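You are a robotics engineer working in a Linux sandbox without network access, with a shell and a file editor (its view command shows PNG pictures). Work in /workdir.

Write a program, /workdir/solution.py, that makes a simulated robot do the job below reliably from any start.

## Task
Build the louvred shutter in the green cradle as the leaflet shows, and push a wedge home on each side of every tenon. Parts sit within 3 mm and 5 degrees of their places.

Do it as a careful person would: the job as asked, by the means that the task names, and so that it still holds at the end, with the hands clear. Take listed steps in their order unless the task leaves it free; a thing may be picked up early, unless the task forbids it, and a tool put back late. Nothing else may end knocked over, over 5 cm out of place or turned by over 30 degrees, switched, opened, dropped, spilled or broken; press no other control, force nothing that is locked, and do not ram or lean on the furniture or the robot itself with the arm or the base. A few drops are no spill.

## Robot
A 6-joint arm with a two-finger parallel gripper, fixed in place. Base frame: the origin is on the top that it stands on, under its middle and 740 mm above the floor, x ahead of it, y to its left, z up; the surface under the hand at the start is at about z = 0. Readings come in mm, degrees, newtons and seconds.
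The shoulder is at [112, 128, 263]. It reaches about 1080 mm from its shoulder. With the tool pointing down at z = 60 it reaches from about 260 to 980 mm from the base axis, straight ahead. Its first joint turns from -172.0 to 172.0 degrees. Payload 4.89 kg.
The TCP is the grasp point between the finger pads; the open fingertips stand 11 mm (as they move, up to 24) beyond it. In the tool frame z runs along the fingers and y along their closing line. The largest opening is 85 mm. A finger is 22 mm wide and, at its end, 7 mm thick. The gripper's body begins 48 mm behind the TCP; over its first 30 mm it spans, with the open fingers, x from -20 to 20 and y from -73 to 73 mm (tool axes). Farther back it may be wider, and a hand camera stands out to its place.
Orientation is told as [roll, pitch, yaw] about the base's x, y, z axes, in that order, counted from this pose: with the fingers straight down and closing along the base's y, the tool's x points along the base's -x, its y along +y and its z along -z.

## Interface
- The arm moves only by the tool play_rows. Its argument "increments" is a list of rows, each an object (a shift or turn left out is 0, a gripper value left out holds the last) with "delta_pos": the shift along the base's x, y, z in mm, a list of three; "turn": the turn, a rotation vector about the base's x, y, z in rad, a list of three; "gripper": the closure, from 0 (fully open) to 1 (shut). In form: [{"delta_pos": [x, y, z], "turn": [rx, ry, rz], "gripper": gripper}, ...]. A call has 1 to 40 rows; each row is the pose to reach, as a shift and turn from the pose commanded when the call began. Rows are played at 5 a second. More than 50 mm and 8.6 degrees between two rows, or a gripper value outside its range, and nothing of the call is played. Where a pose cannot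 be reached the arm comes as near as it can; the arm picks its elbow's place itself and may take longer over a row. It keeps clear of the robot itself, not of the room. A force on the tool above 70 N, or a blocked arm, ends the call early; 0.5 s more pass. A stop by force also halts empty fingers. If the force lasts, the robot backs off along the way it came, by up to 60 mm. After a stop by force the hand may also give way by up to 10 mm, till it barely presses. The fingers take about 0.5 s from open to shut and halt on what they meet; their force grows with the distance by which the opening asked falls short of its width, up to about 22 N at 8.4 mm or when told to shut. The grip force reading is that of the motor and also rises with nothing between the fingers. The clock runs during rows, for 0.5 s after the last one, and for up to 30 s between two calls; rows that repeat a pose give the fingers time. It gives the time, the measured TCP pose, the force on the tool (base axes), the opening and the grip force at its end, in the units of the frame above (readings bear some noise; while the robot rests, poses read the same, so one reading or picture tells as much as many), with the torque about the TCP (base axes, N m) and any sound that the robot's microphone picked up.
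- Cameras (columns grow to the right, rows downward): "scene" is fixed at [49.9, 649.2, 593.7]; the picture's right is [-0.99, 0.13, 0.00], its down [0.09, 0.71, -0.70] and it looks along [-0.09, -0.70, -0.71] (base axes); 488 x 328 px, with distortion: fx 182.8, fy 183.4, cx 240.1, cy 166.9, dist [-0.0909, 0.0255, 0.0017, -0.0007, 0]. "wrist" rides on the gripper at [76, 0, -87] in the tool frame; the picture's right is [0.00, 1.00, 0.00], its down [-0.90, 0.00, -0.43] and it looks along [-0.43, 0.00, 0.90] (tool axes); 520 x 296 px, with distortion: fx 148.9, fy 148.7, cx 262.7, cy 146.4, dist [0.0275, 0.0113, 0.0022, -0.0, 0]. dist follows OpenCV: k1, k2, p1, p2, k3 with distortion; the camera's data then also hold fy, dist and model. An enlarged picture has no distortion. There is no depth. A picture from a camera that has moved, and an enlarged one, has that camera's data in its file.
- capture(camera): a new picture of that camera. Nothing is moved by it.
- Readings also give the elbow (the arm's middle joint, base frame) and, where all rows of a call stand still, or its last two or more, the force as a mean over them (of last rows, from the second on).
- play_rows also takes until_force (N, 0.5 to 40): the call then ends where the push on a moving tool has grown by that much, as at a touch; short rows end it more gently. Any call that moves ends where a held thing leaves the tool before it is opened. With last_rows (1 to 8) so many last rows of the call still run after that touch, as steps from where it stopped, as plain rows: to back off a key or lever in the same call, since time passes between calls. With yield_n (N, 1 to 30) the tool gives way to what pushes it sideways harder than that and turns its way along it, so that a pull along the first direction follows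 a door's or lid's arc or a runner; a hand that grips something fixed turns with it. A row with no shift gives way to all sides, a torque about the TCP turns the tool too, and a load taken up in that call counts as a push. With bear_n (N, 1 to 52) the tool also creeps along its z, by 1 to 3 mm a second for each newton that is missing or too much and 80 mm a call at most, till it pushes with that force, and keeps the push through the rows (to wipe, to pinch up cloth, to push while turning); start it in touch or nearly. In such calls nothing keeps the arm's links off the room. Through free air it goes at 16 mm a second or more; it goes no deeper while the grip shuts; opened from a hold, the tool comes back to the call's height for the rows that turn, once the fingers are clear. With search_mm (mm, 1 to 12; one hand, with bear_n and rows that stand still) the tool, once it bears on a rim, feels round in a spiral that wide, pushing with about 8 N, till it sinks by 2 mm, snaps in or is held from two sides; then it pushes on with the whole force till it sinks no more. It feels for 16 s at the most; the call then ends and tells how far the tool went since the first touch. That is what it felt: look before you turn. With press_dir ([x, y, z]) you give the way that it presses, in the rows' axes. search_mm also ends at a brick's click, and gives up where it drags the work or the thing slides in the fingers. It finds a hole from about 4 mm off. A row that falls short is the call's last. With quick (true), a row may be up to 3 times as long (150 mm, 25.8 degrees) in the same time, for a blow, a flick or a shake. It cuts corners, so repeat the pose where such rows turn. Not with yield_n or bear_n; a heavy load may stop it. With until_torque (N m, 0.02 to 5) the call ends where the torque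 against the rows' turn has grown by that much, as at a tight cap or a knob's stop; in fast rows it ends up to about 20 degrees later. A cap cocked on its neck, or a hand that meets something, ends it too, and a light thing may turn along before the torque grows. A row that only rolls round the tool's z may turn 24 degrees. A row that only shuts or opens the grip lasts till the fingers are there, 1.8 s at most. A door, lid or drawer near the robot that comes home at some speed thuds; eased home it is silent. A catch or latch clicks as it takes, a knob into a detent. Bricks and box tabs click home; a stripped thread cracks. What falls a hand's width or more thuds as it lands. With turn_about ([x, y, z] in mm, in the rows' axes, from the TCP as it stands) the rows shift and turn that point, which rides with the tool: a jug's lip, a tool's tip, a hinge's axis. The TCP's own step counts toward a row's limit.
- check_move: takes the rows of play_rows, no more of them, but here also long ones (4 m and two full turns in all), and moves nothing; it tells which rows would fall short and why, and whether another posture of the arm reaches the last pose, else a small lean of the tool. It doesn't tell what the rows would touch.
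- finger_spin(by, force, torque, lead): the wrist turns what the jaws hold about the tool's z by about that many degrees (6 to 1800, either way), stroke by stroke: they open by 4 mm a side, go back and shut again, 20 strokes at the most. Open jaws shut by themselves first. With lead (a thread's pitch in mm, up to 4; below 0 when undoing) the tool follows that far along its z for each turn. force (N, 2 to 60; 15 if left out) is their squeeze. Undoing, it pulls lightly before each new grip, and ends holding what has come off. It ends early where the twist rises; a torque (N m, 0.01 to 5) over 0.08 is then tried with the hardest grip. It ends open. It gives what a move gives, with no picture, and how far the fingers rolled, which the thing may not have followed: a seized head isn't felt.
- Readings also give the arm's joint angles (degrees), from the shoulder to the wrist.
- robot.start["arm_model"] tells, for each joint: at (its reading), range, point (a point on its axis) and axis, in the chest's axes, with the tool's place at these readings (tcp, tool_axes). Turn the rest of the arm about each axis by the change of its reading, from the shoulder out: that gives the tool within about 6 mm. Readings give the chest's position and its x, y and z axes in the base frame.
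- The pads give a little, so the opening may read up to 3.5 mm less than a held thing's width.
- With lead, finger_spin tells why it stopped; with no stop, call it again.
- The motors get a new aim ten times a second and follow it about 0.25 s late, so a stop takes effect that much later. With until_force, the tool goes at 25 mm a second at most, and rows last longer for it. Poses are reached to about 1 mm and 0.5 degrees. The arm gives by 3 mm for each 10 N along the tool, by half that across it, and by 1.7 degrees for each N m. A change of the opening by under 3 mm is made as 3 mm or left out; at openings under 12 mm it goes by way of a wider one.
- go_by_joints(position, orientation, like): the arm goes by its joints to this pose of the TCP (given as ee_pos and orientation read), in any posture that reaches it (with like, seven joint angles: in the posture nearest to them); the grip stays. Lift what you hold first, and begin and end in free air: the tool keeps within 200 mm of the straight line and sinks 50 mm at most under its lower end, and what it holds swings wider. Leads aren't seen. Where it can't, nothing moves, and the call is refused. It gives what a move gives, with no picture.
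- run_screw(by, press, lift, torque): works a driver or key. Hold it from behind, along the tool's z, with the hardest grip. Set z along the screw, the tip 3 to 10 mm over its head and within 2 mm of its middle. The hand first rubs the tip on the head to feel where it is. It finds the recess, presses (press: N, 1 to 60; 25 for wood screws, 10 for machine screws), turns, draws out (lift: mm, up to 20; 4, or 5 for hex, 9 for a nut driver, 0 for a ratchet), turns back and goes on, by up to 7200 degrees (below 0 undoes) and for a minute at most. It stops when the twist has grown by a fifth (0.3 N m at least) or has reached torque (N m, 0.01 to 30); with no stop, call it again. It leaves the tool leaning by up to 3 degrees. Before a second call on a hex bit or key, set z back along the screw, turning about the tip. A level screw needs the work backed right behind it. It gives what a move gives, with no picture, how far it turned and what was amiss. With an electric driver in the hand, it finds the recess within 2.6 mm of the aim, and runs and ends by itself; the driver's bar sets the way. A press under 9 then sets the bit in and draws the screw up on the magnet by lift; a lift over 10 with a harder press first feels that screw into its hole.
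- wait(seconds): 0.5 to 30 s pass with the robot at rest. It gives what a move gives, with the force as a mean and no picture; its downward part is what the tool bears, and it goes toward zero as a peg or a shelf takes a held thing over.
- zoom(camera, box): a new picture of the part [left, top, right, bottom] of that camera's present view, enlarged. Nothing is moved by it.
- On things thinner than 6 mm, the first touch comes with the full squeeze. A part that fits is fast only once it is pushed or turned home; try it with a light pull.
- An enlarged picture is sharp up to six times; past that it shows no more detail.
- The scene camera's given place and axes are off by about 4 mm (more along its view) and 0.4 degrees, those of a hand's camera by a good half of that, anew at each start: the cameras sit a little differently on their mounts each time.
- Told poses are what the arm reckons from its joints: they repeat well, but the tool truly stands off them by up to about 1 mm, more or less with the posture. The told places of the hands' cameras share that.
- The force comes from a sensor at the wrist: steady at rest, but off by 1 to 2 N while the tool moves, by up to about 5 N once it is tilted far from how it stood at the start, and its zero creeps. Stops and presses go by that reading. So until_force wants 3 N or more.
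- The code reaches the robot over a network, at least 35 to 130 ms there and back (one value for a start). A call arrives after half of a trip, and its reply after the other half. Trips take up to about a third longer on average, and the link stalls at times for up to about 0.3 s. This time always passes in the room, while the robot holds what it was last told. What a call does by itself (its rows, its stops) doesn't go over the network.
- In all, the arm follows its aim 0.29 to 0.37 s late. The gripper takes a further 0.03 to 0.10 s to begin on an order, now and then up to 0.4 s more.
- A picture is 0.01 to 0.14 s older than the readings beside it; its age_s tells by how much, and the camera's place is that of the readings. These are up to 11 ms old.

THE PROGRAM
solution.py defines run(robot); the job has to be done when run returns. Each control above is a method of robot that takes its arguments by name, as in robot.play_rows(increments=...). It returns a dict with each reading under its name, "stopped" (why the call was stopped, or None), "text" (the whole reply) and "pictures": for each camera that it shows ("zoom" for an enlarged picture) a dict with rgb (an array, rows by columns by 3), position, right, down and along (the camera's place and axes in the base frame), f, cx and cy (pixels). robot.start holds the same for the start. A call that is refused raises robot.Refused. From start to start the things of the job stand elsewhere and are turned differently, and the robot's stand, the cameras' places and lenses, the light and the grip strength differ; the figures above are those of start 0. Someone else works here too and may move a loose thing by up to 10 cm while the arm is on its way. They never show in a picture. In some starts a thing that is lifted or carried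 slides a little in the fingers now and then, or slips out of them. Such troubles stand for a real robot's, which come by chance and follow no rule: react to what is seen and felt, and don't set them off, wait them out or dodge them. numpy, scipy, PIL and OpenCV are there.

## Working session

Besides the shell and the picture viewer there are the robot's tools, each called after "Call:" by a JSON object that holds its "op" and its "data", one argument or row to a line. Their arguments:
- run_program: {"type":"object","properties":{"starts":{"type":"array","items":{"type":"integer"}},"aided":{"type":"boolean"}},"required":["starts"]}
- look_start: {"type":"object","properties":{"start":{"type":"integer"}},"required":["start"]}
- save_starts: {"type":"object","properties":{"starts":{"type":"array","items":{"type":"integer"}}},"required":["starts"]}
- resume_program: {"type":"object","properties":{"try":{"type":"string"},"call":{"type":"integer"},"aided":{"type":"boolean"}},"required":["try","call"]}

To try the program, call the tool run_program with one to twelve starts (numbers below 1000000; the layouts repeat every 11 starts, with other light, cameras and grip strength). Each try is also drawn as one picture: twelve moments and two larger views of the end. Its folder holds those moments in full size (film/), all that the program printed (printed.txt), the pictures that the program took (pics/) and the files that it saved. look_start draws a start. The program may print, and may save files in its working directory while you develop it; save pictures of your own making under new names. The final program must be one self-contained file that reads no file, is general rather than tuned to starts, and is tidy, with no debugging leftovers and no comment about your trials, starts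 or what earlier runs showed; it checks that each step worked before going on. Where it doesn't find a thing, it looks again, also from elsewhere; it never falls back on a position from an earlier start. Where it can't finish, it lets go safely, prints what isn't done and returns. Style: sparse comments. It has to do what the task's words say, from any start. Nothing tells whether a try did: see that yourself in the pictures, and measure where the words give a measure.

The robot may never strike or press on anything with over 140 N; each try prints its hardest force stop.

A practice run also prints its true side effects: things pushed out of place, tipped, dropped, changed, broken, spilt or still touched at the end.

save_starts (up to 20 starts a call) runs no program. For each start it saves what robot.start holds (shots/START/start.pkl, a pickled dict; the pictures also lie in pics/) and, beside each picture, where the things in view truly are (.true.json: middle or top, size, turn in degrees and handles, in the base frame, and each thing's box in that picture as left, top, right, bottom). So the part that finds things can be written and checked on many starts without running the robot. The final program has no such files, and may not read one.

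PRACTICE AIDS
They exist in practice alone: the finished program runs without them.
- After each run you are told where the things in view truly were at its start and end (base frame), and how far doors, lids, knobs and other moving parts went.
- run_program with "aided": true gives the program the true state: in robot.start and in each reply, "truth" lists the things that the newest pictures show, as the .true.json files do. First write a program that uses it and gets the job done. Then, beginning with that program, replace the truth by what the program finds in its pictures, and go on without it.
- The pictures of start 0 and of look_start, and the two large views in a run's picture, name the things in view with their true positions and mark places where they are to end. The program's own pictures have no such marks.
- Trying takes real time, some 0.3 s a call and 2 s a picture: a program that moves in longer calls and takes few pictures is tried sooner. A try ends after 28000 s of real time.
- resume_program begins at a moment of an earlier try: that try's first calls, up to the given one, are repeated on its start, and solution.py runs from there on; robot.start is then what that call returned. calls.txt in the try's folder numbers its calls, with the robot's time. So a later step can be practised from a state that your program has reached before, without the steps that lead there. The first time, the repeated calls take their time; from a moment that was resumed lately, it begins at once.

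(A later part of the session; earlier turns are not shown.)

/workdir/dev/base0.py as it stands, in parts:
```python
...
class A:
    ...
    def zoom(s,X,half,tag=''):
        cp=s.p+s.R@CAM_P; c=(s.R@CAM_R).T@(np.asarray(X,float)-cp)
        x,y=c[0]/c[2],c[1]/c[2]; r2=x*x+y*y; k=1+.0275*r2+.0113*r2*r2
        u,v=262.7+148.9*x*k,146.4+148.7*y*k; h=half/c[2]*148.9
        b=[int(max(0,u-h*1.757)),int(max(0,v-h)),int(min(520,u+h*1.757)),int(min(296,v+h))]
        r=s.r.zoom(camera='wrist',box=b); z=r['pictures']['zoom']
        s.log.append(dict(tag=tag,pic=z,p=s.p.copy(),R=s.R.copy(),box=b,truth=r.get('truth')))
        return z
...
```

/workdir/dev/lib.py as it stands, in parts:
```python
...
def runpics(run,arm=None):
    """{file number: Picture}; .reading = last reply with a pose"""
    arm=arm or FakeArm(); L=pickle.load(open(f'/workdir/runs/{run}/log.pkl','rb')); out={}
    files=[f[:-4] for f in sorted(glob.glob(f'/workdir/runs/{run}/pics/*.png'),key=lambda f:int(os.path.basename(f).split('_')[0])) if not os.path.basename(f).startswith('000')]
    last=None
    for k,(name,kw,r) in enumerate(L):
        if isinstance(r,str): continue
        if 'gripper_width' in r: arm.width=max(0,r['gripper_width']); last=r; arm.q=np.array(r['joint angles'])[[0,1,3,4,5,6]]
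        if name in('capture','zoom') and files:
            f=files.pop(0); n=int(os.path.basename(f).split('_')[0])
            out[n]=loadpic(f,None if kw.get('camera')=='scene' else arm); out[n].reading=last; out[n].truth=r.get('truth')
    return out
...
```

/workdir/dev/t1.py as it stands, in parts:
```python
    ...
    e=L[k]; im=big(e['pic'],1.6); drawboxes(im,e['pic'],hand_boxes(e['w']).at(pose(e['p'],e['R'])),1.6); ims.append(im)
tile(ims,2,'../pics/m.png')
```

Call:
{"op": "run_program", "data": {
  "starts": [166,167,168,169,170,171,172,173,174,175,176]
}}

```text
start 166: the program ran to its end; ended at 1379 s after 708 calls; force stops 0; side effects: none; picture: runs/064_start166/film.png
truly, at the start (base frame, mm): lower stile middle [843.0, 360.0, 23.0], turned -50.0 degrees; upper stile middle [900.0, 407.0, 23.0], turned -50.0 degrees; tenoned rail middle [702.0, 384.0, 76.0], turned -140.0 degrees; tenoned rail middle [773.0, 300.0, 76.0], turned -140.0 degrees; tenoned rail middle [984.0, 208.0, 18.0], turned -90.0 degrees; oak slat middle [336.0, 25.0, 64.0], turned -135.0 degrees; oak slat middle [288.0, -23.0, 64.0], turned -135.0 degrees; oak slat middle [392.0, -32.0, 64.0], turned -135.0 degrees; oak slat middle [344.0, -80.0, 64.0], turned -135.0 degrees; oak slat middle [449.0, -88.0, 64.0], turned -135.0 degrees; oak slat middle [401.0, -136.0, 64.0], turned -135.0 degrees; oak slat middle [506.0, -145.0, 64.0], turned -135.0 degrees; oak slat middle [457.0, -193.0, 64.0], turned -135.0 degrees; small walnut wedge middle [241.0, -182.0, 3.0], turned -126.0 degrees; small walnut wedge middle [188.0, 134.0, 17.0], turned 91.0 degrees; small walnut wedge middle [334.0, -240.0, 25.0], turned -145.0 degrees
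truly, at the end (base frame, mm): lower stile middle [609.0, 113.0, 29.0], turned -135.0 degrees; upper stile middle [609.0, 113.0, 149.0], turned -135.0 degrees; tenoned rail middle [609.0, 113.0, 98.0], turned -135.0 degrees; tenoned rail middle [707.0, 211.0, 98.0], turned -135.0 degrees; tenoned rail middle [511.0, 16.0, 98.0], turned 45.0 degrees; oak slat middle [534.0, 39.0, 86.0], turned 90.0 degrees; oak slat middle [683.0, 187.0, 86.0], turned -90.0 degrees; oak slat middle [551.0, 56.0, 86.0], turned -90.0 degrees; oak slat middle [666.0, 170.0, 86.0], turned -90.0 degrees; oak slat middle [568.0, 73.0, 86.0], turned -90.0 degrees; oak slat middle [649.0, 154.0, 86.0], turned -90.0 degrees; oak slat middle [632.0, 137.0, 86.0], turned -90.0 degrees; small walnut wedge middle [522.0, 25.0, 163.0], turned -135.0 degrees; small walnut wedge middle [696.0, 202.0, 163.0], turned 45.0 degrees; small walnut wedge middle [619.0, 123.0, 163.0], turned -135.0 degrees; small walnut wedge middle [502.0, 6.0, 163.0], turned 45.0 degrees
The shutter is built and wedged.

start 167: the program ran to its end; ended at 1081 s after 609 calls; force stops 0; side effects: none; picture: runs/064_start167/film.png
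truly, at the start (base frame, mm): lower stile middle [63.0, 428.0, 23.0], turned 47.0 degrees; upper stile middle [25.0, 571.0, 22.0], turned 24.0 degrees; tenoned rail middle [56.0, 285.0, 76.0], turned -43.0 degrees; tenoned rail middle [130.0, 366.0, 76.0], turned -43.0 degrees; tenoned rail middle [205.0, 446.0, 76.0], turned -43.0 degrees; oak slat middle [400.0, -88.0, 64.0], turned -45.0 degrees; oak slat middle [448.0, -136.0, 64.0], turned -45.0 degrees; oak slat middle [456.0, -32.0, 64.0], turned -45.0 degrees; oak slat middle [504.0, -80.0, 64.0], turned -45.0 degrees; oak slat middle [513.0, 25.0, 64.0], turned -45.0 degrees; oak slat middle [561.0, -23.0, 64.0], turned -45.0 degrees; oak slat middle [569.0, 81.0, 64.0], turned -45.0 degrees; oak slat middle [617.0, 33.0, 64.0], turned -45.0 degrees; small walnut wedge middle [511.0, -250.0, 25.0], turned -99.0 degrees; small walnut wedge middle [261.0, -208.0, 17.0], turned 86.0 degrees; small walnut wedge middle [572.0, -175.0, 25.0], turned -63.0 degrees
truly, at the end (base frame, mm): lower stile middle [311.0, 184.0, 29.0], turned -45.0 degrees; upper stile middle [312.0, 183.0, 149.0], turned -45.0 degrees; tenoned rail middle [214.0, 281.0, 98.0], turned -45.0 degrees; tenoned rail middle [409.0, 86.0, 98.0], turned -45.0 degrees; tenoned rail middle [312.0, 183.0, 98.0], turned -45.0 degrees; oak slat middle [352.0, 143.0, 86.0], turned 0.0 degrees; oak slat middle [335.0, 160.0, 86.0], turned 0.0 degrees; oak slat middle [271.0, 224.0, 86.0], turned 0.0 degrees; oak slat middle [288.0, 207.0, 86.0], turned 0.0 degrees; oak slat middle [237.0, 258.0, 86.0], turned 0.0 degrees; oak slat middle [254.0, 241.0, 86.0], turned 0.0 degrees; oak slat middle [386.0, 109.0, 86.0], turned 0.0 degrees; oak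 slat middle [369.0, 126.0, 86.0], turned 0.0 degrees; small walnut wedge middle [204.0, 290.0, 163.0], turned -45.0 degrees; small walnut wedge middle [302.0, 193.0, 163.0], turned 135.0 degrees; small walnut wedge middle [322.0, 173.0, 163.0], turned -45.0 degrees
The shutter is built and wedged.

start 168: the program ran to its end; ended at 1225 s after 692 calls; force stops 0; side effects: none; picture: runs/064_start168/film.png
truly, at the start (base frame, mm): lower stile middle [69.0, 393.0, 23.0], turned 36.0 degrees; upper stile middle [26.0, 453.0, 23.0], turned 36.0 degrees; tenoned rail middle [35.0, 254.0, 76.0], turned -54.0 degrees; tenoned rail middle [124.0, 319.0, 76.0], turned -54.0 degrees; tenoned rail middle [337.0, 462.0, 19.0], turned 121.0 degrees; oak slat middle [435.0, -124.0, 64.0], turned -45.0 degrees; oak slat middle [483.0, -172.0, 64.0], turned -45.0 degrees; oak slat middle [491.0, -67.0, 64.0], turned -45.0 degrees; oak slat middle [540.0, -115.0, 64.0], turned -45.0 degrees; oak slat middle [548.0, -11.0, 64.0], turned -45.0 degrees; oak slat middle [596.0, -59.0, 64.0], turned -45.0 degrees; oak slat middle [605.0, 46.0, 64.0], turned -45.0 degrees; oak slat middle [653.0, -2.0, 64.0], turned -45.0 degrees; small walnut wedge middle [408.0, -305.0, 17.0], turned -132.0 degrees; small walnut wedge middle [658.0, -71.0, 25.0], turned 134.0 degrees; small walnut wedge middle [731.0, -66.0, 25.0], turned 173.0 degrees
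truly, at the end (base frame, mm): lower stile middle [347.0, 148.0, 29.0], turned -45.0 degrees; upper stile middle [347.0, 148.0, 149.0], turned -45.0 degrees; tenoned rail middle [249.0, 246.0, 98.0], turned -45.0 degrees; tenoned rail middle [347.0, 148.0, 98.0], turned -45.0 degrees; tenoned rail middle [445.0, 51.0, 98.0], turned 135.0 degrees; oak slat middle [307.0, 189.0, 86.0], turned 0.0 degrees; oak slat middle [324.0, 172.0, 86.0], turned 0.0 degrees; oak slat middle [273.0, 223.0, 86.0], turned 0.0 degrees; oak slat middle [290.0, 206.0, 86.0], turned 0.0 degrees; oak slat middle [387.0, 108.0, 86.0], turned 0.0 degrees; oak slat middle [370.0, 125.0, 86.0], turned 0.0 degrees; oak slat middle [421.0, 74.0, 86.0], turned 0.0 degrees; oak slat middle [404.0, 91.0, 86.0], turned 0.0 degrees; small walnut wedge middle [260.0, 235.0, 163.0], turned -45.0 degrees; small walnut wedge middle [337.0, 158.0, 163.0], turned -45.0 degrees; small walnut wedge middle [357.0, 138.0, 163.0], turned 136.0 degrees
The shutter is built and wedged.

start 169: the program ran to its end; ended at 1243 s after 753 calls; force stops 0; side effects: none; picture: runs/064_start169/film.png
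truly, at the start (base frame, mm): lower stile middle [854.0, 389.0, 23.0], turned -50.0 degrees; upper stile middle [910.0, 437.0, 23.0], turned -50.0 degrees; tenoned rail middle [712.0, 414.0, 76.0], turned -140.0 degrees; tenoned rail middle [783.0, 330.0, 76.0], turned -140.0 degrees; tenoned rail middle [987.0, 164.0, 17.0], turned 55.0 degrees; oak slat middle [336.0, 25.0, 64.0], turned -135.0 degrees; oak slat middle [288.0, -23.0, 64.0], turned -135.0 degrees; oak slat middle [392.0, -32.0, 64.0], turned -135.0 degrees; oak slat middle [344.0, -80.0, 64.0], turned -135.0 degrees; oak slat middle [449.0, -88.0, 64.0], turned -135.0 degrees; oak slat middle [401.0, -136.0, 64.0], turned -135.0 degrees; oak slat middle [506.0, -145.0, 64.0], turned -135.0 degrees; oak slat middle [457.0, -193.0, 64.0], turned -135.0 degrees; small walnut wedge middle [235.0, -121.0, 25.0], turned -175.0 degrees; small walnut wedge middle [235.0, 140.0, 17.0], turned -44.0 degrees; small walnut wedge middle [467.0, -258.0, 17.0], turned 124.0 degrees
truly, at the end (base frame, mm): lower stile middle [609.0, 113.0, 29.0], turned -135.0 degrees; upper stile middle [610.0, 113.0, 149.0], turned -135.0 degrees; tenoned rail middle [609.0, 113.0, 98.0], turned -135.0 degrees; tenoned rail middle [707.0, 211.0, 98.0], turned -135.0 degrees; tenoned rail middle [512.0, 16.0, 98.0], turned 45.0 degrees; oak slat middle [535.0, 39.0, 86.0], turned -90.0 degrees; oak slat middle [683.0, 187.0, 86.0], turned -90.0 degrees; oak slat middle [552.0, 56.0, 86.0], turned -90.0 degrees; oak slat middle [666.0, 170.0, 86.0], turned -90.0 degrees; oak slat middle [569.0, 73.0, 86.0], turned -90.0 degrees; oak slat middle [649.0, 153.0, 86.0], turned -90.0 degrees; oak slat middle [586.0, 90.0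, 86.0], turned -90.0 degrees; oak slat middle [632.0, 136.0, 86.0], turned -90.0 degrees; small walnut wedge middle [697.0, 201.0, 163.0], turned -135.0 degrees; small walnut wedge middle [717.0, 221.0, 163.0], turned 45.0 degrees; small walnut wedge middle [620.0, 123.0, 163.0], turned -135.0 degrees
The shutter is built and wedged.

start 170: the program ran to its end; ended at 1106 s after 633 calls; force stops 0; side effects: none; picture: runs/064_start170/film.png
truly, at the start (base frame, mm): lower stile middle [66.0, 350.0, 23.0], turned 48.0 degrees; upper stile middle [-14.0, 439.0, 23.0], turned -155.0 degrees; tenoned rail middle [61.0, 207.0, 76.0], turned -42.0 degrees; tenoned rail middle [134.0, 289.0, 76.0], turned -42.0 degrees; tenoned rail middle [208.0, 371.0, 76.0], turned -42.0 degrees; oak slat middle [400.0, -159.0, 64.0], turned -45.0 degrees; oak slat middle [448.0, -207.0, 64.0], turned -45.0 degrees; oak slat middle [456.0, -102.0, 64.0], turned -45.0 degrees; oak slat middle [504.0, -151.0, 64.0], turned -45.0 degrees; oak slat middle [513.0, -46.0, 64.0], turned -45.0 degrees; oak slat middle [561.0, -94.0, 64.0], turned -45.0 degrees; oak slat middle [569.0, 11.0, 64.0], turned -45.0 degrees; oak slat middle [617.0, -37.0, 64.0], turned -45.0 degrees; small walnut wedge middle [327.0, -193.0, 17.0], turned 58.0 degrees; small walnut wedge middle [289.0, -248.0, 17.0], turned -113.0 degrees; small walnut wedge middle [671.0, -136.0, 25.0], turned -156.0 degrees
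truly, at the end (base frame, mm): lower stile middle [312.0, 113.0, 29.0], turned -45.0 degrees; upper stile middle [312.0, 113.0, 149.0], turned 135.0 degrees; tenoned rail middle [410.0, 16.0, 98.0], turned 135.0 degrees; tenoned rail middle [214.0, 211.0, 98.0], turned 135.0 degrees; tenoned rail middle [312.0, 113.0, 98.0], turned -45.0 degrees; oak slat middle [288.0, 136.0, 86.0], turned 0.0 degrees; oak slat middle [352.0, 73.0, 86.0], turned 0.0 degrees; oak slat middle [271.0, 153.0, 86.0], turned 0.0 degrees; oak slat middle [386.0, 39.0, 86.0], turned 0.0 degrees; oak slat middle [369.0, 56.0, 86.0], turned 0.0 degrees; oak slat middle [255.0, 170.0, 86.0], turned 0.0 degrees; oak slat middle [238.0, 188.0, 86.0], turned 0.0 degrees; small walnut wedge middle [205.0, 220.0, 163.0], turned 135.0 degrees; small walnut wedge middle [322.0, 103.0, 163.0], turned -45.0 degrees; small walnut wedge middle [303.0, 123.0, 163.0], turned 135.0 degrees; small walnut wedge middle [400.0, 25.0, 163.0], turned 135.0 degrees
The shutter is built and wedged.

start 171: the program ran to its end; ended at 1603 s after 1037 calls; force stops 0; side effects: none; picture: runs/064_start171/film.png
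truly, at the start (base frame, mm): lower stile middle [827.0, 387.0, 23.0], turned -41.0 degrees; upper stile middle [876.0, 442.0, 23.0], turned -41.0 degrees; tenoned rail middle [684.0, 390.0, 76.0], turned -131.0 degrees; tenoned rail middle [766.0, 318.0, 76.0], turned -131.0 degrees; tenoned rail middle [848.0, 245.0, 76.0], turned -131.0 degrees; oak slat middle [322.0, 17.0, 64.0], turned -134.0 degrees; oak slat middle [275.0, -33.0, 64.0], turned -134.0 degrees; oak slat middle [380.0, -39.0, 64.0], turned -134.0 degrees; oak slat middle [333.0, -88.0, 64.0], turned -134.0 degrees; oak slat middle [438.0, -94.0, 64.0], turned -134.0 degrees; oak slat middle [391.0, -143.0, 64.0], turned -134.0 degrees; oak slat middle [496.0, -149.0, 64.0], turned -134.0 degrees; oak slat middle [449.0, -198.0, 64.0], turned -134.0 degrees; small walnut wedge middle [247.0, 118.0, 17.0], turned 12.0 degrees; small walnut wedge middle [263.0, -87.0, 11.0], turned -42.0 degrees; small walnut wedge middle [293.0, -152.0, 25.0], turned -44.0 degrees
truly, at the end (base frame, mm): lower stile middle [609.0, 113.0, 29.0], turned -135.0 degrees; upper stile middle [610.0, 113.0, 149.0], turned -135.0 degrees; tenoned rail middle [512.0, 16.0, 98.0], turned -135.0 degrees; tenoned rail middle [609.0, 113.0, 98.0], turned -135.0 degrees; tenoned rail middle [707.0, 211.0, 98.0], turned -135.0 degrees; oak slat middle [535.0, 39.0, 86.0], turned -90.0 degrees; oak slat middle [683.0, 187.0, 86.0], turned -90.0 degrees; oak slat middle [552.0, 56.0, 86.0], turned -90.0 degrees; oak slat middle [586.0, 90.0, 86.0], turned -90.0 degrees; oak slat middle [569.0, 73.0, 86.0], turned -90.0 degrees; oak slat middle [632.0, 137.0, 86.0], turned -90.0 degrees; oak slat middle [666.0, 170.0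, 86.0], turned -90.0 degrees; oak slat middle [649.0, 154.0, 86.0], turned -90.0 degrees; small walnut wedge middle [697.0, 201.0, 163.0], turned 45.0 degrees; small walnut wedge middle [522.0, 25.0, 163.0], turned 47.0 degrees; small walnut wedge middle [717.0, 221.0, 163.0], turned 45.0 degrees
The shutter is built and wedged.

start 172: the program ran to its end; ended at 1149 s after 670 calls; force stops 0; side effects: none; picture: runs/064_start172/film.png
truly, at the start (base frame, mm): lower stile middle [832.0, 387.0, 23.0], turned -53.0 degrees; upper stile middle [891.0, 431.0, 23.0], turned -53.0 degrees; tenoned rail middle [692.0, 419.0, 76.0], turned -143.0 degrees; tenoned rail middle [759.0, 331.0, 76.0], turned -143.0 degrees; tenoned rail middle [959.0, 205.0, 17.0], turned -122.0 degrees; oak slat middle [336.0, 25.0, 64.0], turned -135.0 degrees; oak slat middle [288.0, -23.0, 64.0], turned -135.0 degrees; oak slat middle [392.0, -32.0, 64.0], turned -135.0 degrees; oak slat middle [344.0, -80.0, 64.0], turned -135.0 degrees; oak slat middle [449.0, -88.0, 64.0], turned -135.0 degrees; oak slat middle [401.0, -136.0, 64.0], turned -135.0 degrees; oak slat middle [506.0, -145.0, 64.0], turned -135.0 degrees; oak slat middle [457.0, -193.0, 64.0], turned -135.0 degrees; small walnut wedge middle [164.0, -72.0, 17.0], turned -92.0 degrees; small walnut wedge middle [248.0, 104.0, 17.0], turned -38.0 degrees; small walnut wedge middle [357.0, -237.0, 25.0], turned -122.0 degrees
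truly, at the end (base frame, mm): lower stile middle [609.0, 113.0, 29.0], turned -135.0 degrees; upper stile middle [609.0, 113.0, 149.0], turned -135.0 degrees; tenoned rail middle [609.0, 113.0, 98.0], turned -135.0 degrees; tenoned rail middle [706.0, 211.0, 98.0], turned -135.0 degrees; tenoned rail middle [511.0, 16.0, 98.0], turned -135.0 degrees; oak slat middle [535.0, 39.0, 86.0], turned 90.0 degrees; oak slat middle [683.0, 188.0, 86.0], turned -90.0 degrees; oak slat middle [552.0, 56.0, 86.0], turned -90.0 degrees; oak slat middle [666.0, 170.0, 86.0], turned -90.0 degrees; oak slat middle [568.0, 73.0, 86.0], turned -90.0 degrees; oak slat middle [649.0, 154.0, 86.0], turned -90.0 degrees; oak slat middle [585.0, 90.0, 86.0], turned -90.0 degrees; oak slat middle [632.0, 137.0, 86.0], turned -90.0 degrees; small walnut wedge middle [697.0, 201.0, 163.0], turned -135.0 degrees; small walnut wedge middle [716.0, 220.0, 163.0], turned 45.0 degrees; small walnut wedge middle [502.0, 5.0, 163.0], turned -135.0 degrees
The shutter is built and wedged.

start 173: the program ran to its end; ended at 1275 s after 725 calls; force stops 0; side effects: none; picture: runs/064_start173/film.png
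truly, at the start (base frame, mm): lower stile middle [39.0, 346.0, 23.0], turned 44.0 degrees; upper stile middle [31.0, 480.0, 23.0], turned 46.0 degrees; tenoned rail middle [24.0, 203.0, 76.0], turned -46.0 degrees; tenoned rail middle [103.0, 279.0, 76.0], turned -46.0 degrees; tenoned rail middle [253.0, 462.0, 17.0], turned 95.0 degrees; oak slat middle [400.0, -159.0, 64.0], turned -45.0 degrees; oak slat middle [448.0, -207.0, 64.0], turned -45.0 degrees; oak slat middle [456.0, -103.0, 64.0], turned -45.0 degrees; oak slat middle [504.0, -151.0, 64.0], turned -45.0 degrees; oak slat middle [513.0, -46.0, 64.0], turned -45.0 degrees; oak slat middle [561.0, -94.0, 64.0], turned -45.0 degrees; oak slat middle [569.0, 11.0, 64.0], turned -45.0 degrees; oak slat middle [617.0, -37.0, 64.0], turned -45.0 degrees; small walnut wedge middle [225.0, -274.0, 17.0], turned -7.0 degrees; small walnut wedge middle [669.0, -130.0, 25.0], turned 149.0 degrees; small walnut wedge middle [654.0, -173.0, 25.0], turned 46.0 degrees
truly, at the end (base frame, mm): lower stile middle [312.0, 113.0, 29.0], turned -45.0 degrees; upper stile middle [312.0, 113.0, 149.0], turned -45.0 degrees; tenoned rail middle [312.0, 113.0, 98.0], turned 135.0 degrees; tenoned rail middle [214.0, 211.0, 98.0], turned 135.0 degrees; tenoned rail middle [410.0, 16.0, 98.0], turned 135.0 degrees; oak slat middle [288.0, 137.0, 86.0], turned 0.0 degrees; oak slat middle [352.0, 73.0, 86.0], turned 0.0 degrees; oak slat middle [271.0, 153.0, 86.0], turned 0.0 degrees; oak slat middle [386.0, 39.0, 86.0], turned 0.0 degrees; oak slat middle [369.0, 56.0, 86.0], turned 0.0 degrees; oak slat middle [254.0, 170.0, 86.0], turned 0.0 degrees; oak slat middle [237.0, 187.0, 86.0], turned 0.0 degrees; small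 walnut wedge middle [204.0, 221.0, 163.0], turned 135.0 degrees; small walnut wedge middle [322.0, 103.0, 163.0], turned 135.0 degrees; small walnut wedge middle [225.0, 200.0, 163.0], turned 135.0 degrees; small walnut wedge middle [302.0, 123.0, 163.0], turned 137.0 degrees
The shutter is built and wedged.

start 174: the program ran to its end; ended at 1063 s after 615 calls; force stops 0; side effects: none; picture: runs/064_start174/film.png
truly, at the start (base frame, mm): lower stile middle [136.0, 344.0, 23.0], turned 49.0 degrees; upper stile middle [80.0, 392.0, 23.0], turned 49.0 degrees; tenoned rail middle [133.0, 200.0, 76.0], turned -41.0 degrees; tenoned rail middle [205.0, 283.0, 76.0], turned -41.0 degrees; tenoned rail middle [295.0, 421.0, 75.0], turned -45.0 degrees; oak slat middle [470.0, -159.0, 64.0], turned -45.0 degrees; oak slat middle [518.0, -207.0, 64.0], turned -45.0 degrees; oak slat middle [527.0, -103.0, 64.0], turned -45.0 degrees; oak slat middle [575.0, -151.0, 64.0], turned -45.0 degrees; oak slat middle [583.0, -46.0, 64.0], turned -45.0 degrees; oak slat middle [631.0, -94.0, 64.0], turned -45.0 degrees; oak slat middle [640.0, 11.0, 64.0], turned -45.0 degrees; oak slat middle [688.0, -37.0, 64.0], turned -45.0 degrees; small walnut wedge middle [436.0, -291.0, 17.0], turned -137.0 degrees; small walnut wedge middle [585.0, -286.0, 25.0], turned 89.0 degrees; small walnut wedge middle [734.0, -139.0, 25.0], turned 38.0 degrees
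truly, at the end (base frame, mm): lower stile middle [383.0, 113.0, 29.0], turned -45.0 degrees; upper stile middle [383.0, 113.0, 149.0], turned -45.0 degrees; tenoned rail middle [285.0, 211.0, 98.0], turned -45.0 degrees; tenoned rail middle [383.0, 113.0, 98.0], turned -45.0 degrees; tenoned rail middle [480.0, 15.0, 98.0], turned -45.0 degrees; oak slat middle [325.0, 170.0, 86.0], turned 0.0 degrees; oak slat middle [342.0, 154.0, 86.0], turned 0.0 degrees; oak slat middle [359.0, 136.0, 86.0], turned 0.0 degrees; oak slat middle [308.0, 187.0, 86.0], turned 0.0 degrees; oak slat middle [423.0, 73.0, 86.0], turned 0.0 degrees; oak slat middle [406.0, 90.0, 86.0], turned 0.0 degrees; oak slat middle [457.0, 39.0, 86.0], turned 0.0 degrees; oak slat middle [440.0, 56.0, 86.0], turned 0.0 degrees; small walnut wedge middle [393.0, 103.0, 163.0], turned -45.0 degrees; small walnut wedge middle [275.0, 220.0, 163.0], turned 134.0 degrees; small walnut wedge middle [490.0, 5.0, 163.0], turned -42.0 degrees
The shutter is built and wedged.

start 175: the program ran to its end; ended at 1039 s after 623 calls; force stops 0; side effects: none; picture: runs/064_start175/film.png
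truly, at the start (base frame, mm): lower stile middle [823.0, 377.0, 23.0], turned -42.0 degrees; upper stile middle [872.0, 432.0, 23.0], turned -42.0 degrees; tenoned rail middle [679.0, 382.0, 76.0], turned -132.0 degrees; tenoned rail middle [761.0, 308.0, 76.0], turned -132.0 degrees; tenoned rail middle [843.0, 235.0, 76.0], turned -132.0 degrees; oak slat middle [336.0, 25.0, 64.0], turned -135.0 degrees; oak slat middle [288.0, -23.0, 64.0], turned -135.0 degrees; oak slat middle [392.0, -32.0, 64.0], turned -135.0 degrees; oak slat middle [344.0, -80.0, 64.0], turned -135.0 degrees; oak slat middle [449.0, -88.0, 64.0], turned -135.0 degrees; oak slat middle [401.0, -136.0, 64.0], turned -135.0 degrees; oak slat middle [506.0, -145.0, 64.0], turned -135.0 degrees; oak slat middle [457.0, -193.0, 64.0], turned -135.0 degrees; small walnut wedge middle [291.0, -93.0, 25.0], turned -66.0 degrees; small walnut wedge middle [301.0, 119.0, 17.0], turned 25.0 degrees; small walnut wedge middle [282.0, -211.0, 17.0], turned 164.0 degrees
truly, at the end (base frame, mm): lower stile middle [609.0, 113.0, 29.0], turned -135.0 degrees; upper stile middle [609.0, 113.0, 149.0], turned -135.0 degrees; tenoned rail middle [511.0, 16.0, 98.0], turned -135.0 degrees; tenoned rail middle [609.0, 113.0, 98.0], turned -135.0 degrees; tenoned rail middle [707.0, 211.0, 98.0], turned -135.0 degrees; oak slat middle [534.0, 39.0, 86.0], turned 90.0 degrees; oak slat middle [683.0, 187.0, 86.0], turned -90.0 degrees; oak slat middle [552.0, 56.0, 86.0], turned -90.0 degrees; oak slat middle [666.0, 170.0, 86.0], turned -90.0 degrees; oak slat middle [568.0, 73.0, 86.0], turned -90.0 degrees; oak slat middle [649.0, 154.0, 86.0], turned -90.0 degrees; oak slat middle [632.0, 137.0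, 86.0], turned -90.0 degrees; small walnut wedge middle [716.0, 221.0, 163.0], turned 46.0 degrees; small walnut wedge middle [697.0, 202.0, 163.0], turned 45.0 degrees; small walnut wedge middle [600.0, 104.0, 163.0], turned -135.0 degrees; small walnut wedge middle [522.0, 25.0, 163.0], turned 45.0 degrees
The shutter is built and wedged.

start 176: the program ran to its end; ended at 1072 s after 636 calls; force stops 0; side effects: none; picture: runs/064_start176/film.png
truly, at the start (base frame, mm): lower stile middle [55.0, 393.0, 23.0], turned 45.0 degrees; upper stile middle [23.0, 533.0, 22.0], turned 52.0 degrees; tenoned rail middle [44.0, 250.0, 76.0], turned -45.0 degrees; tenoned rail middle [121.0, 329.0, 76.0], turned -45.0 degrees; tenoned rail middle [238.0, 490.0, 67.0], turned -174.0 degrees; oak slat middle [407.0, -85.0, 64.0], turned -48.0 degrees; oak slat middle [453.0, -135.0, 64.0], turned -48.0 degrees; oak slat middle [466.0, -31.0, 64.0], turned -48.0 degrees; oak slat middle [512.0, -81.0, 64.0], turned -48.0 degrees; oak slat middle [526.0, 23.0, 64.0], turned -48.0 degrees; oak slat middle [571.0, -27.0, 64.0], turned -48.0 degrees; oak slat middle [585.0, 77.0, 64.0], turned -48.0 degrees; oak slat middle [631.0, 26.0, 64.0], turned -48.0 degrees; small walnut wedge middle [345.0, -240.0, 17.0], turned -24.0 degrees; small walnut wedge middle [538.0, -217.0, 25.0], turned -63.0 degrees; small walnut wedge middle [567.0, -170.0, 25.0], turned -176.0 degrees
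truly, at the end (base frame, mm): lower stile middle [311.0, 184.0, 29.0], turned -45.0 degrees; upper stile middle [312.0, 183.0, 149.0], turned -45.0 degrees; tenoned rail middle [214.0, 281.0, 98.0], turned -45.0 degrees; tenoned rail middle [409.0, 86.0, 98.0], turned -45.0 degrees; tenoned rail middle [312.0, 184.0, 98.0], turned 135.0 degrees; oak slat middle [288.0, 207.0, 86.0], turned 0.0 degrees; oak slat middle [254.0, 241.0, 86.0], turned 0.0 degrees; oak slat middle [271.0, 224.0, 86.0], turned 0.0 degrees; oak slat middle [352.0, 144.0, 86.0], turned 0.0 degrees; oak slat middle [237.0, 258.0, 86.0], turned 0.0 degrees; oak slat middle [386.0, 110.0, 86.0], turned 0.0 degrees; oak slat middle [369.0, 126.0, 86.0], turned 0.0 degrees; small walnut wedge middle [420.0, 76.0, 163.0], turned -45.0 degrees; small walnut wedge middle [322.0, 173.0, 163.0], turned -45.0 degrees; small walnut wedge middle [302.0, 193.0, 163.0], turned 135.0 degrees; small walnut wedge middle [400.0, 96.0, 163.0], turned 135.0 degrees
The shutter is built and wedged.
```

```bash
cd /workdir; md5sum solution.py runs/064_start166/solution.py; ls runs/064_start171 runs/064_start171/film; ls runs/064_start171/pics | tail -3; sed -n '1,4p' runs/064_start171/calls.txt | cut -c1-250; for r in runs/064*; do echo "$r left:$(grep -c 'left the tool' $r/calls.txt) thud:$(grep -ci 'thud' $r/calls.txt) $(cat $r/printed.txt | tr '\n' ' ')"; done
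```

```text
fb4448ee00d33c2807ab3be8bd68e15f  solution.py
fb4448ee00d33c2807ab3be8bd68e15f  runs/064_start166/solution.py
runs/064_start171:
calls.txt
film
film.png
pics
printed.txt
solution.py

runs/064_start171/film:
00_0s.png
01_40s.png
02_125s.png
03_178s.png
04_252s.png
05_356s.png
06_568s.png
07_781s.png
08_960s.png
09_1121s.png
10_1387s.png
11_1603s.png
990_zoom.png
998_zoom.json
998_zoom.png
1 3.5 s play_rows
2 3.5 s zoom
3 6.9 s play_rows
4 6.9 s zoom
runs/064_start166 left:0 thud:0 The shutter is built and wedged. 
runs/064_start167 left:0 thud:0 The shutter is built and wedged. 
runs/064_start168 left:0 thud:0 The shutter is built and wedged. 
runs/064_start169 left:0 thud:0 The shutter is built and wedged. 
runs/064_start170 left:0 thud:0 The shutter is built and wedged. 
runs/064_start171 left:0 thud:0 The shutter is built and wedged. 
runs/064_start172 left:0 thud:0 The shutter is built and wedged. 
runs/064_start173 left:0 thud:0 The shutter is built and wedged. 
runs/064_start174 left:0 thud:0 The shutter is built and wedged. 
runs/064_start175 left:0 thud:0 The shutter is built and wedged. 
runs/064_start176 left:0 thud:0 The shutter is built and wedged. 
```

```bash
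cd /workdir; python3 - <<'E'
import glob,cv2,numpy as np
ims=[]
for r in sorted(glob.glob('runs/064*')):
    im=cv2.imread(r+'/film.png')[620:980,640:1280]; im=cv2.resize(im,(600,338),interpolation=cv2.INTER_AREA)
    cv2.putText(im,r[-3:],(6,24),0,.8,(0,255,0),2); ims.append(im)
ims.append(0*ims[0])
cv2.imwrite('pics/m.png',np.vstack([np.hstack(ims[i:i+3]) for i in range(0,12,3)]))
print(cv2.imread(sorted(glob.glob('runs/064_start171/film/*'))[-1]).shape)
for r in sorted(glob.glob('runs/064*')):
    L=[l.split() for l in open(r+'/calls.txt')]
    print(r[-3:],len(L),sum(l[3]=='zoom' for l in L),len(glob.glob(r+'/pics/*.png')))
E
```

```text
(400, 640, 3)
166 708 145 147
167 609 121 123
168 692 187 189
169 753 151 153
170 633 127 129
171 1037 204 206
172 670 138 140
173 725 156 158
174 615 133 135
175 623 121 123
176 636 123 125
```

View /workdir/pics/m.png

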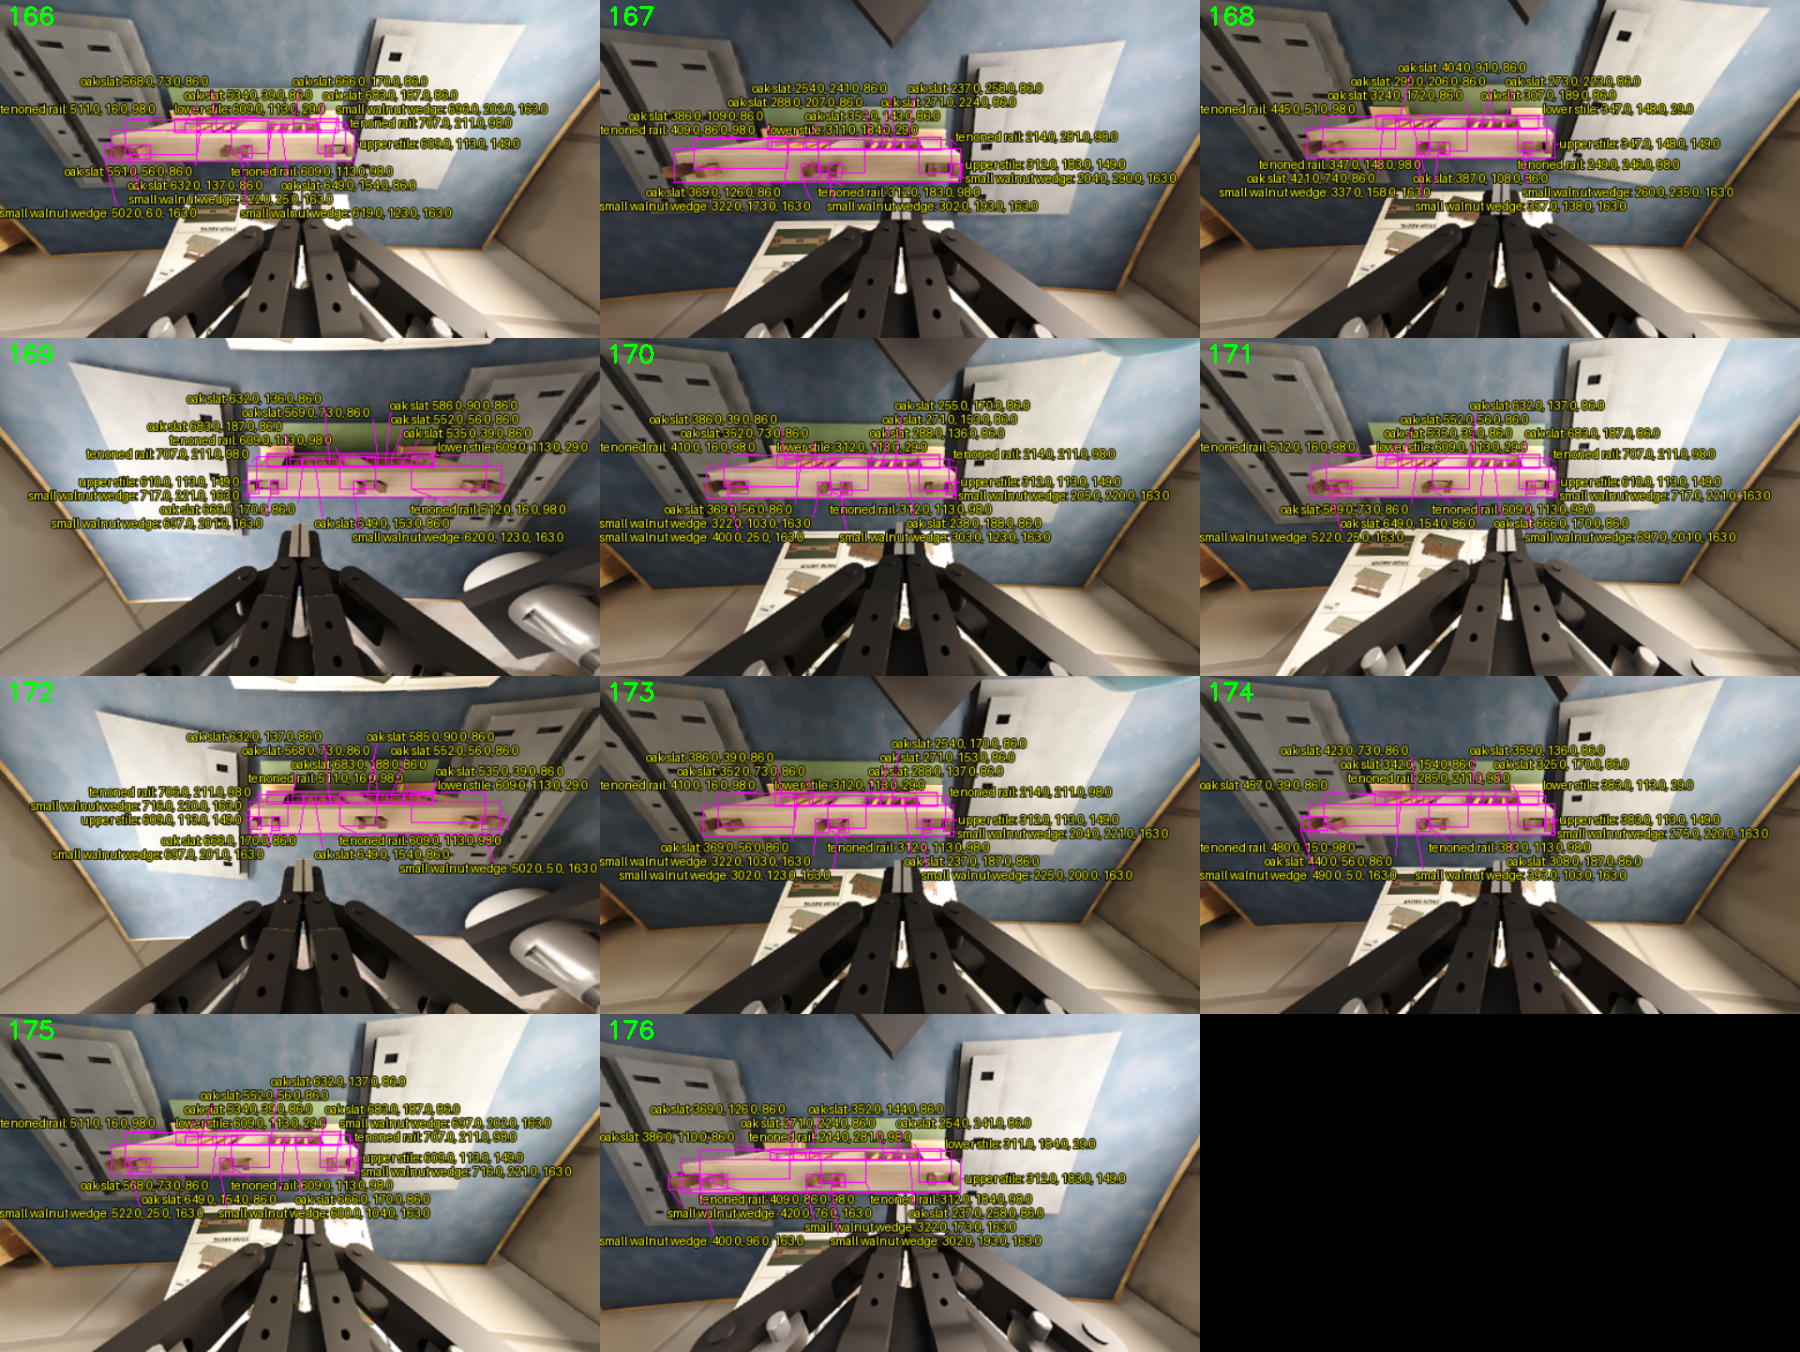

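```bash
cd /workdir; python3 - <<'E'
import glob,cv2,numpy as np
ims=[]
for r in sorted(glob.glob('runs/064*')):
    im=cv2.imread(r+'/film.png')[620:980,640:1280]
    b,g,rr=im.astype(int).transpose(2,0,1); m=(b-g>70)&(rr-g>70)
    xs=np.nonzero(m[150:175].any(0))[0]; cx=(xs.min()+xs.max())//2; cy=168 if r[-3:] in('167','176') else 160
    im=cv2.inpaint(im,np.uint8((b-g>25)&(rr-g>25)),2,cv2.INPAINT_TELEA)
    c=cv2.resize(im[cy-28:cy+30,max(cx-165,0):max(cx-165,0)+330],None,fx=3,fy=3,interpolation=cv2.INTER_CUBIC)
    cv2.putText(c,r[-3:],(6,24),0,.8,(0,255,0),2); ims.append(c)
ims.append(0*ims[0])
cv2.imwrite('pics/m.png',np.vstack([np.hstack(ims[i:i+2]) for i in range(0,12,2)]))
# contact sheet of the longest try's own pictures
import os
F=sorted(glob.glob('runs/064_start171/pics/*zoom.png'),key=lambda f:int(os.path.basename(f).split('_')[0]))[24:]
T=[]
for f in F:
    im=cv2.resize(cv2.imread(f),(156,89),interpolation=cv2.INTER_AREA); cv2.putText(im,os.path.basename(f).split('_')[0],(2,11),0,.4,(0,255,255),1); T.append(im)
T+=[0*T[0]]*(-len(T)%12)
cv2.imwrite('pics/n.png',np.vstack([np.hstack(T[i:i+12]) for i in range(0,len(T),12)]))
E
```

```text
(no output)
```

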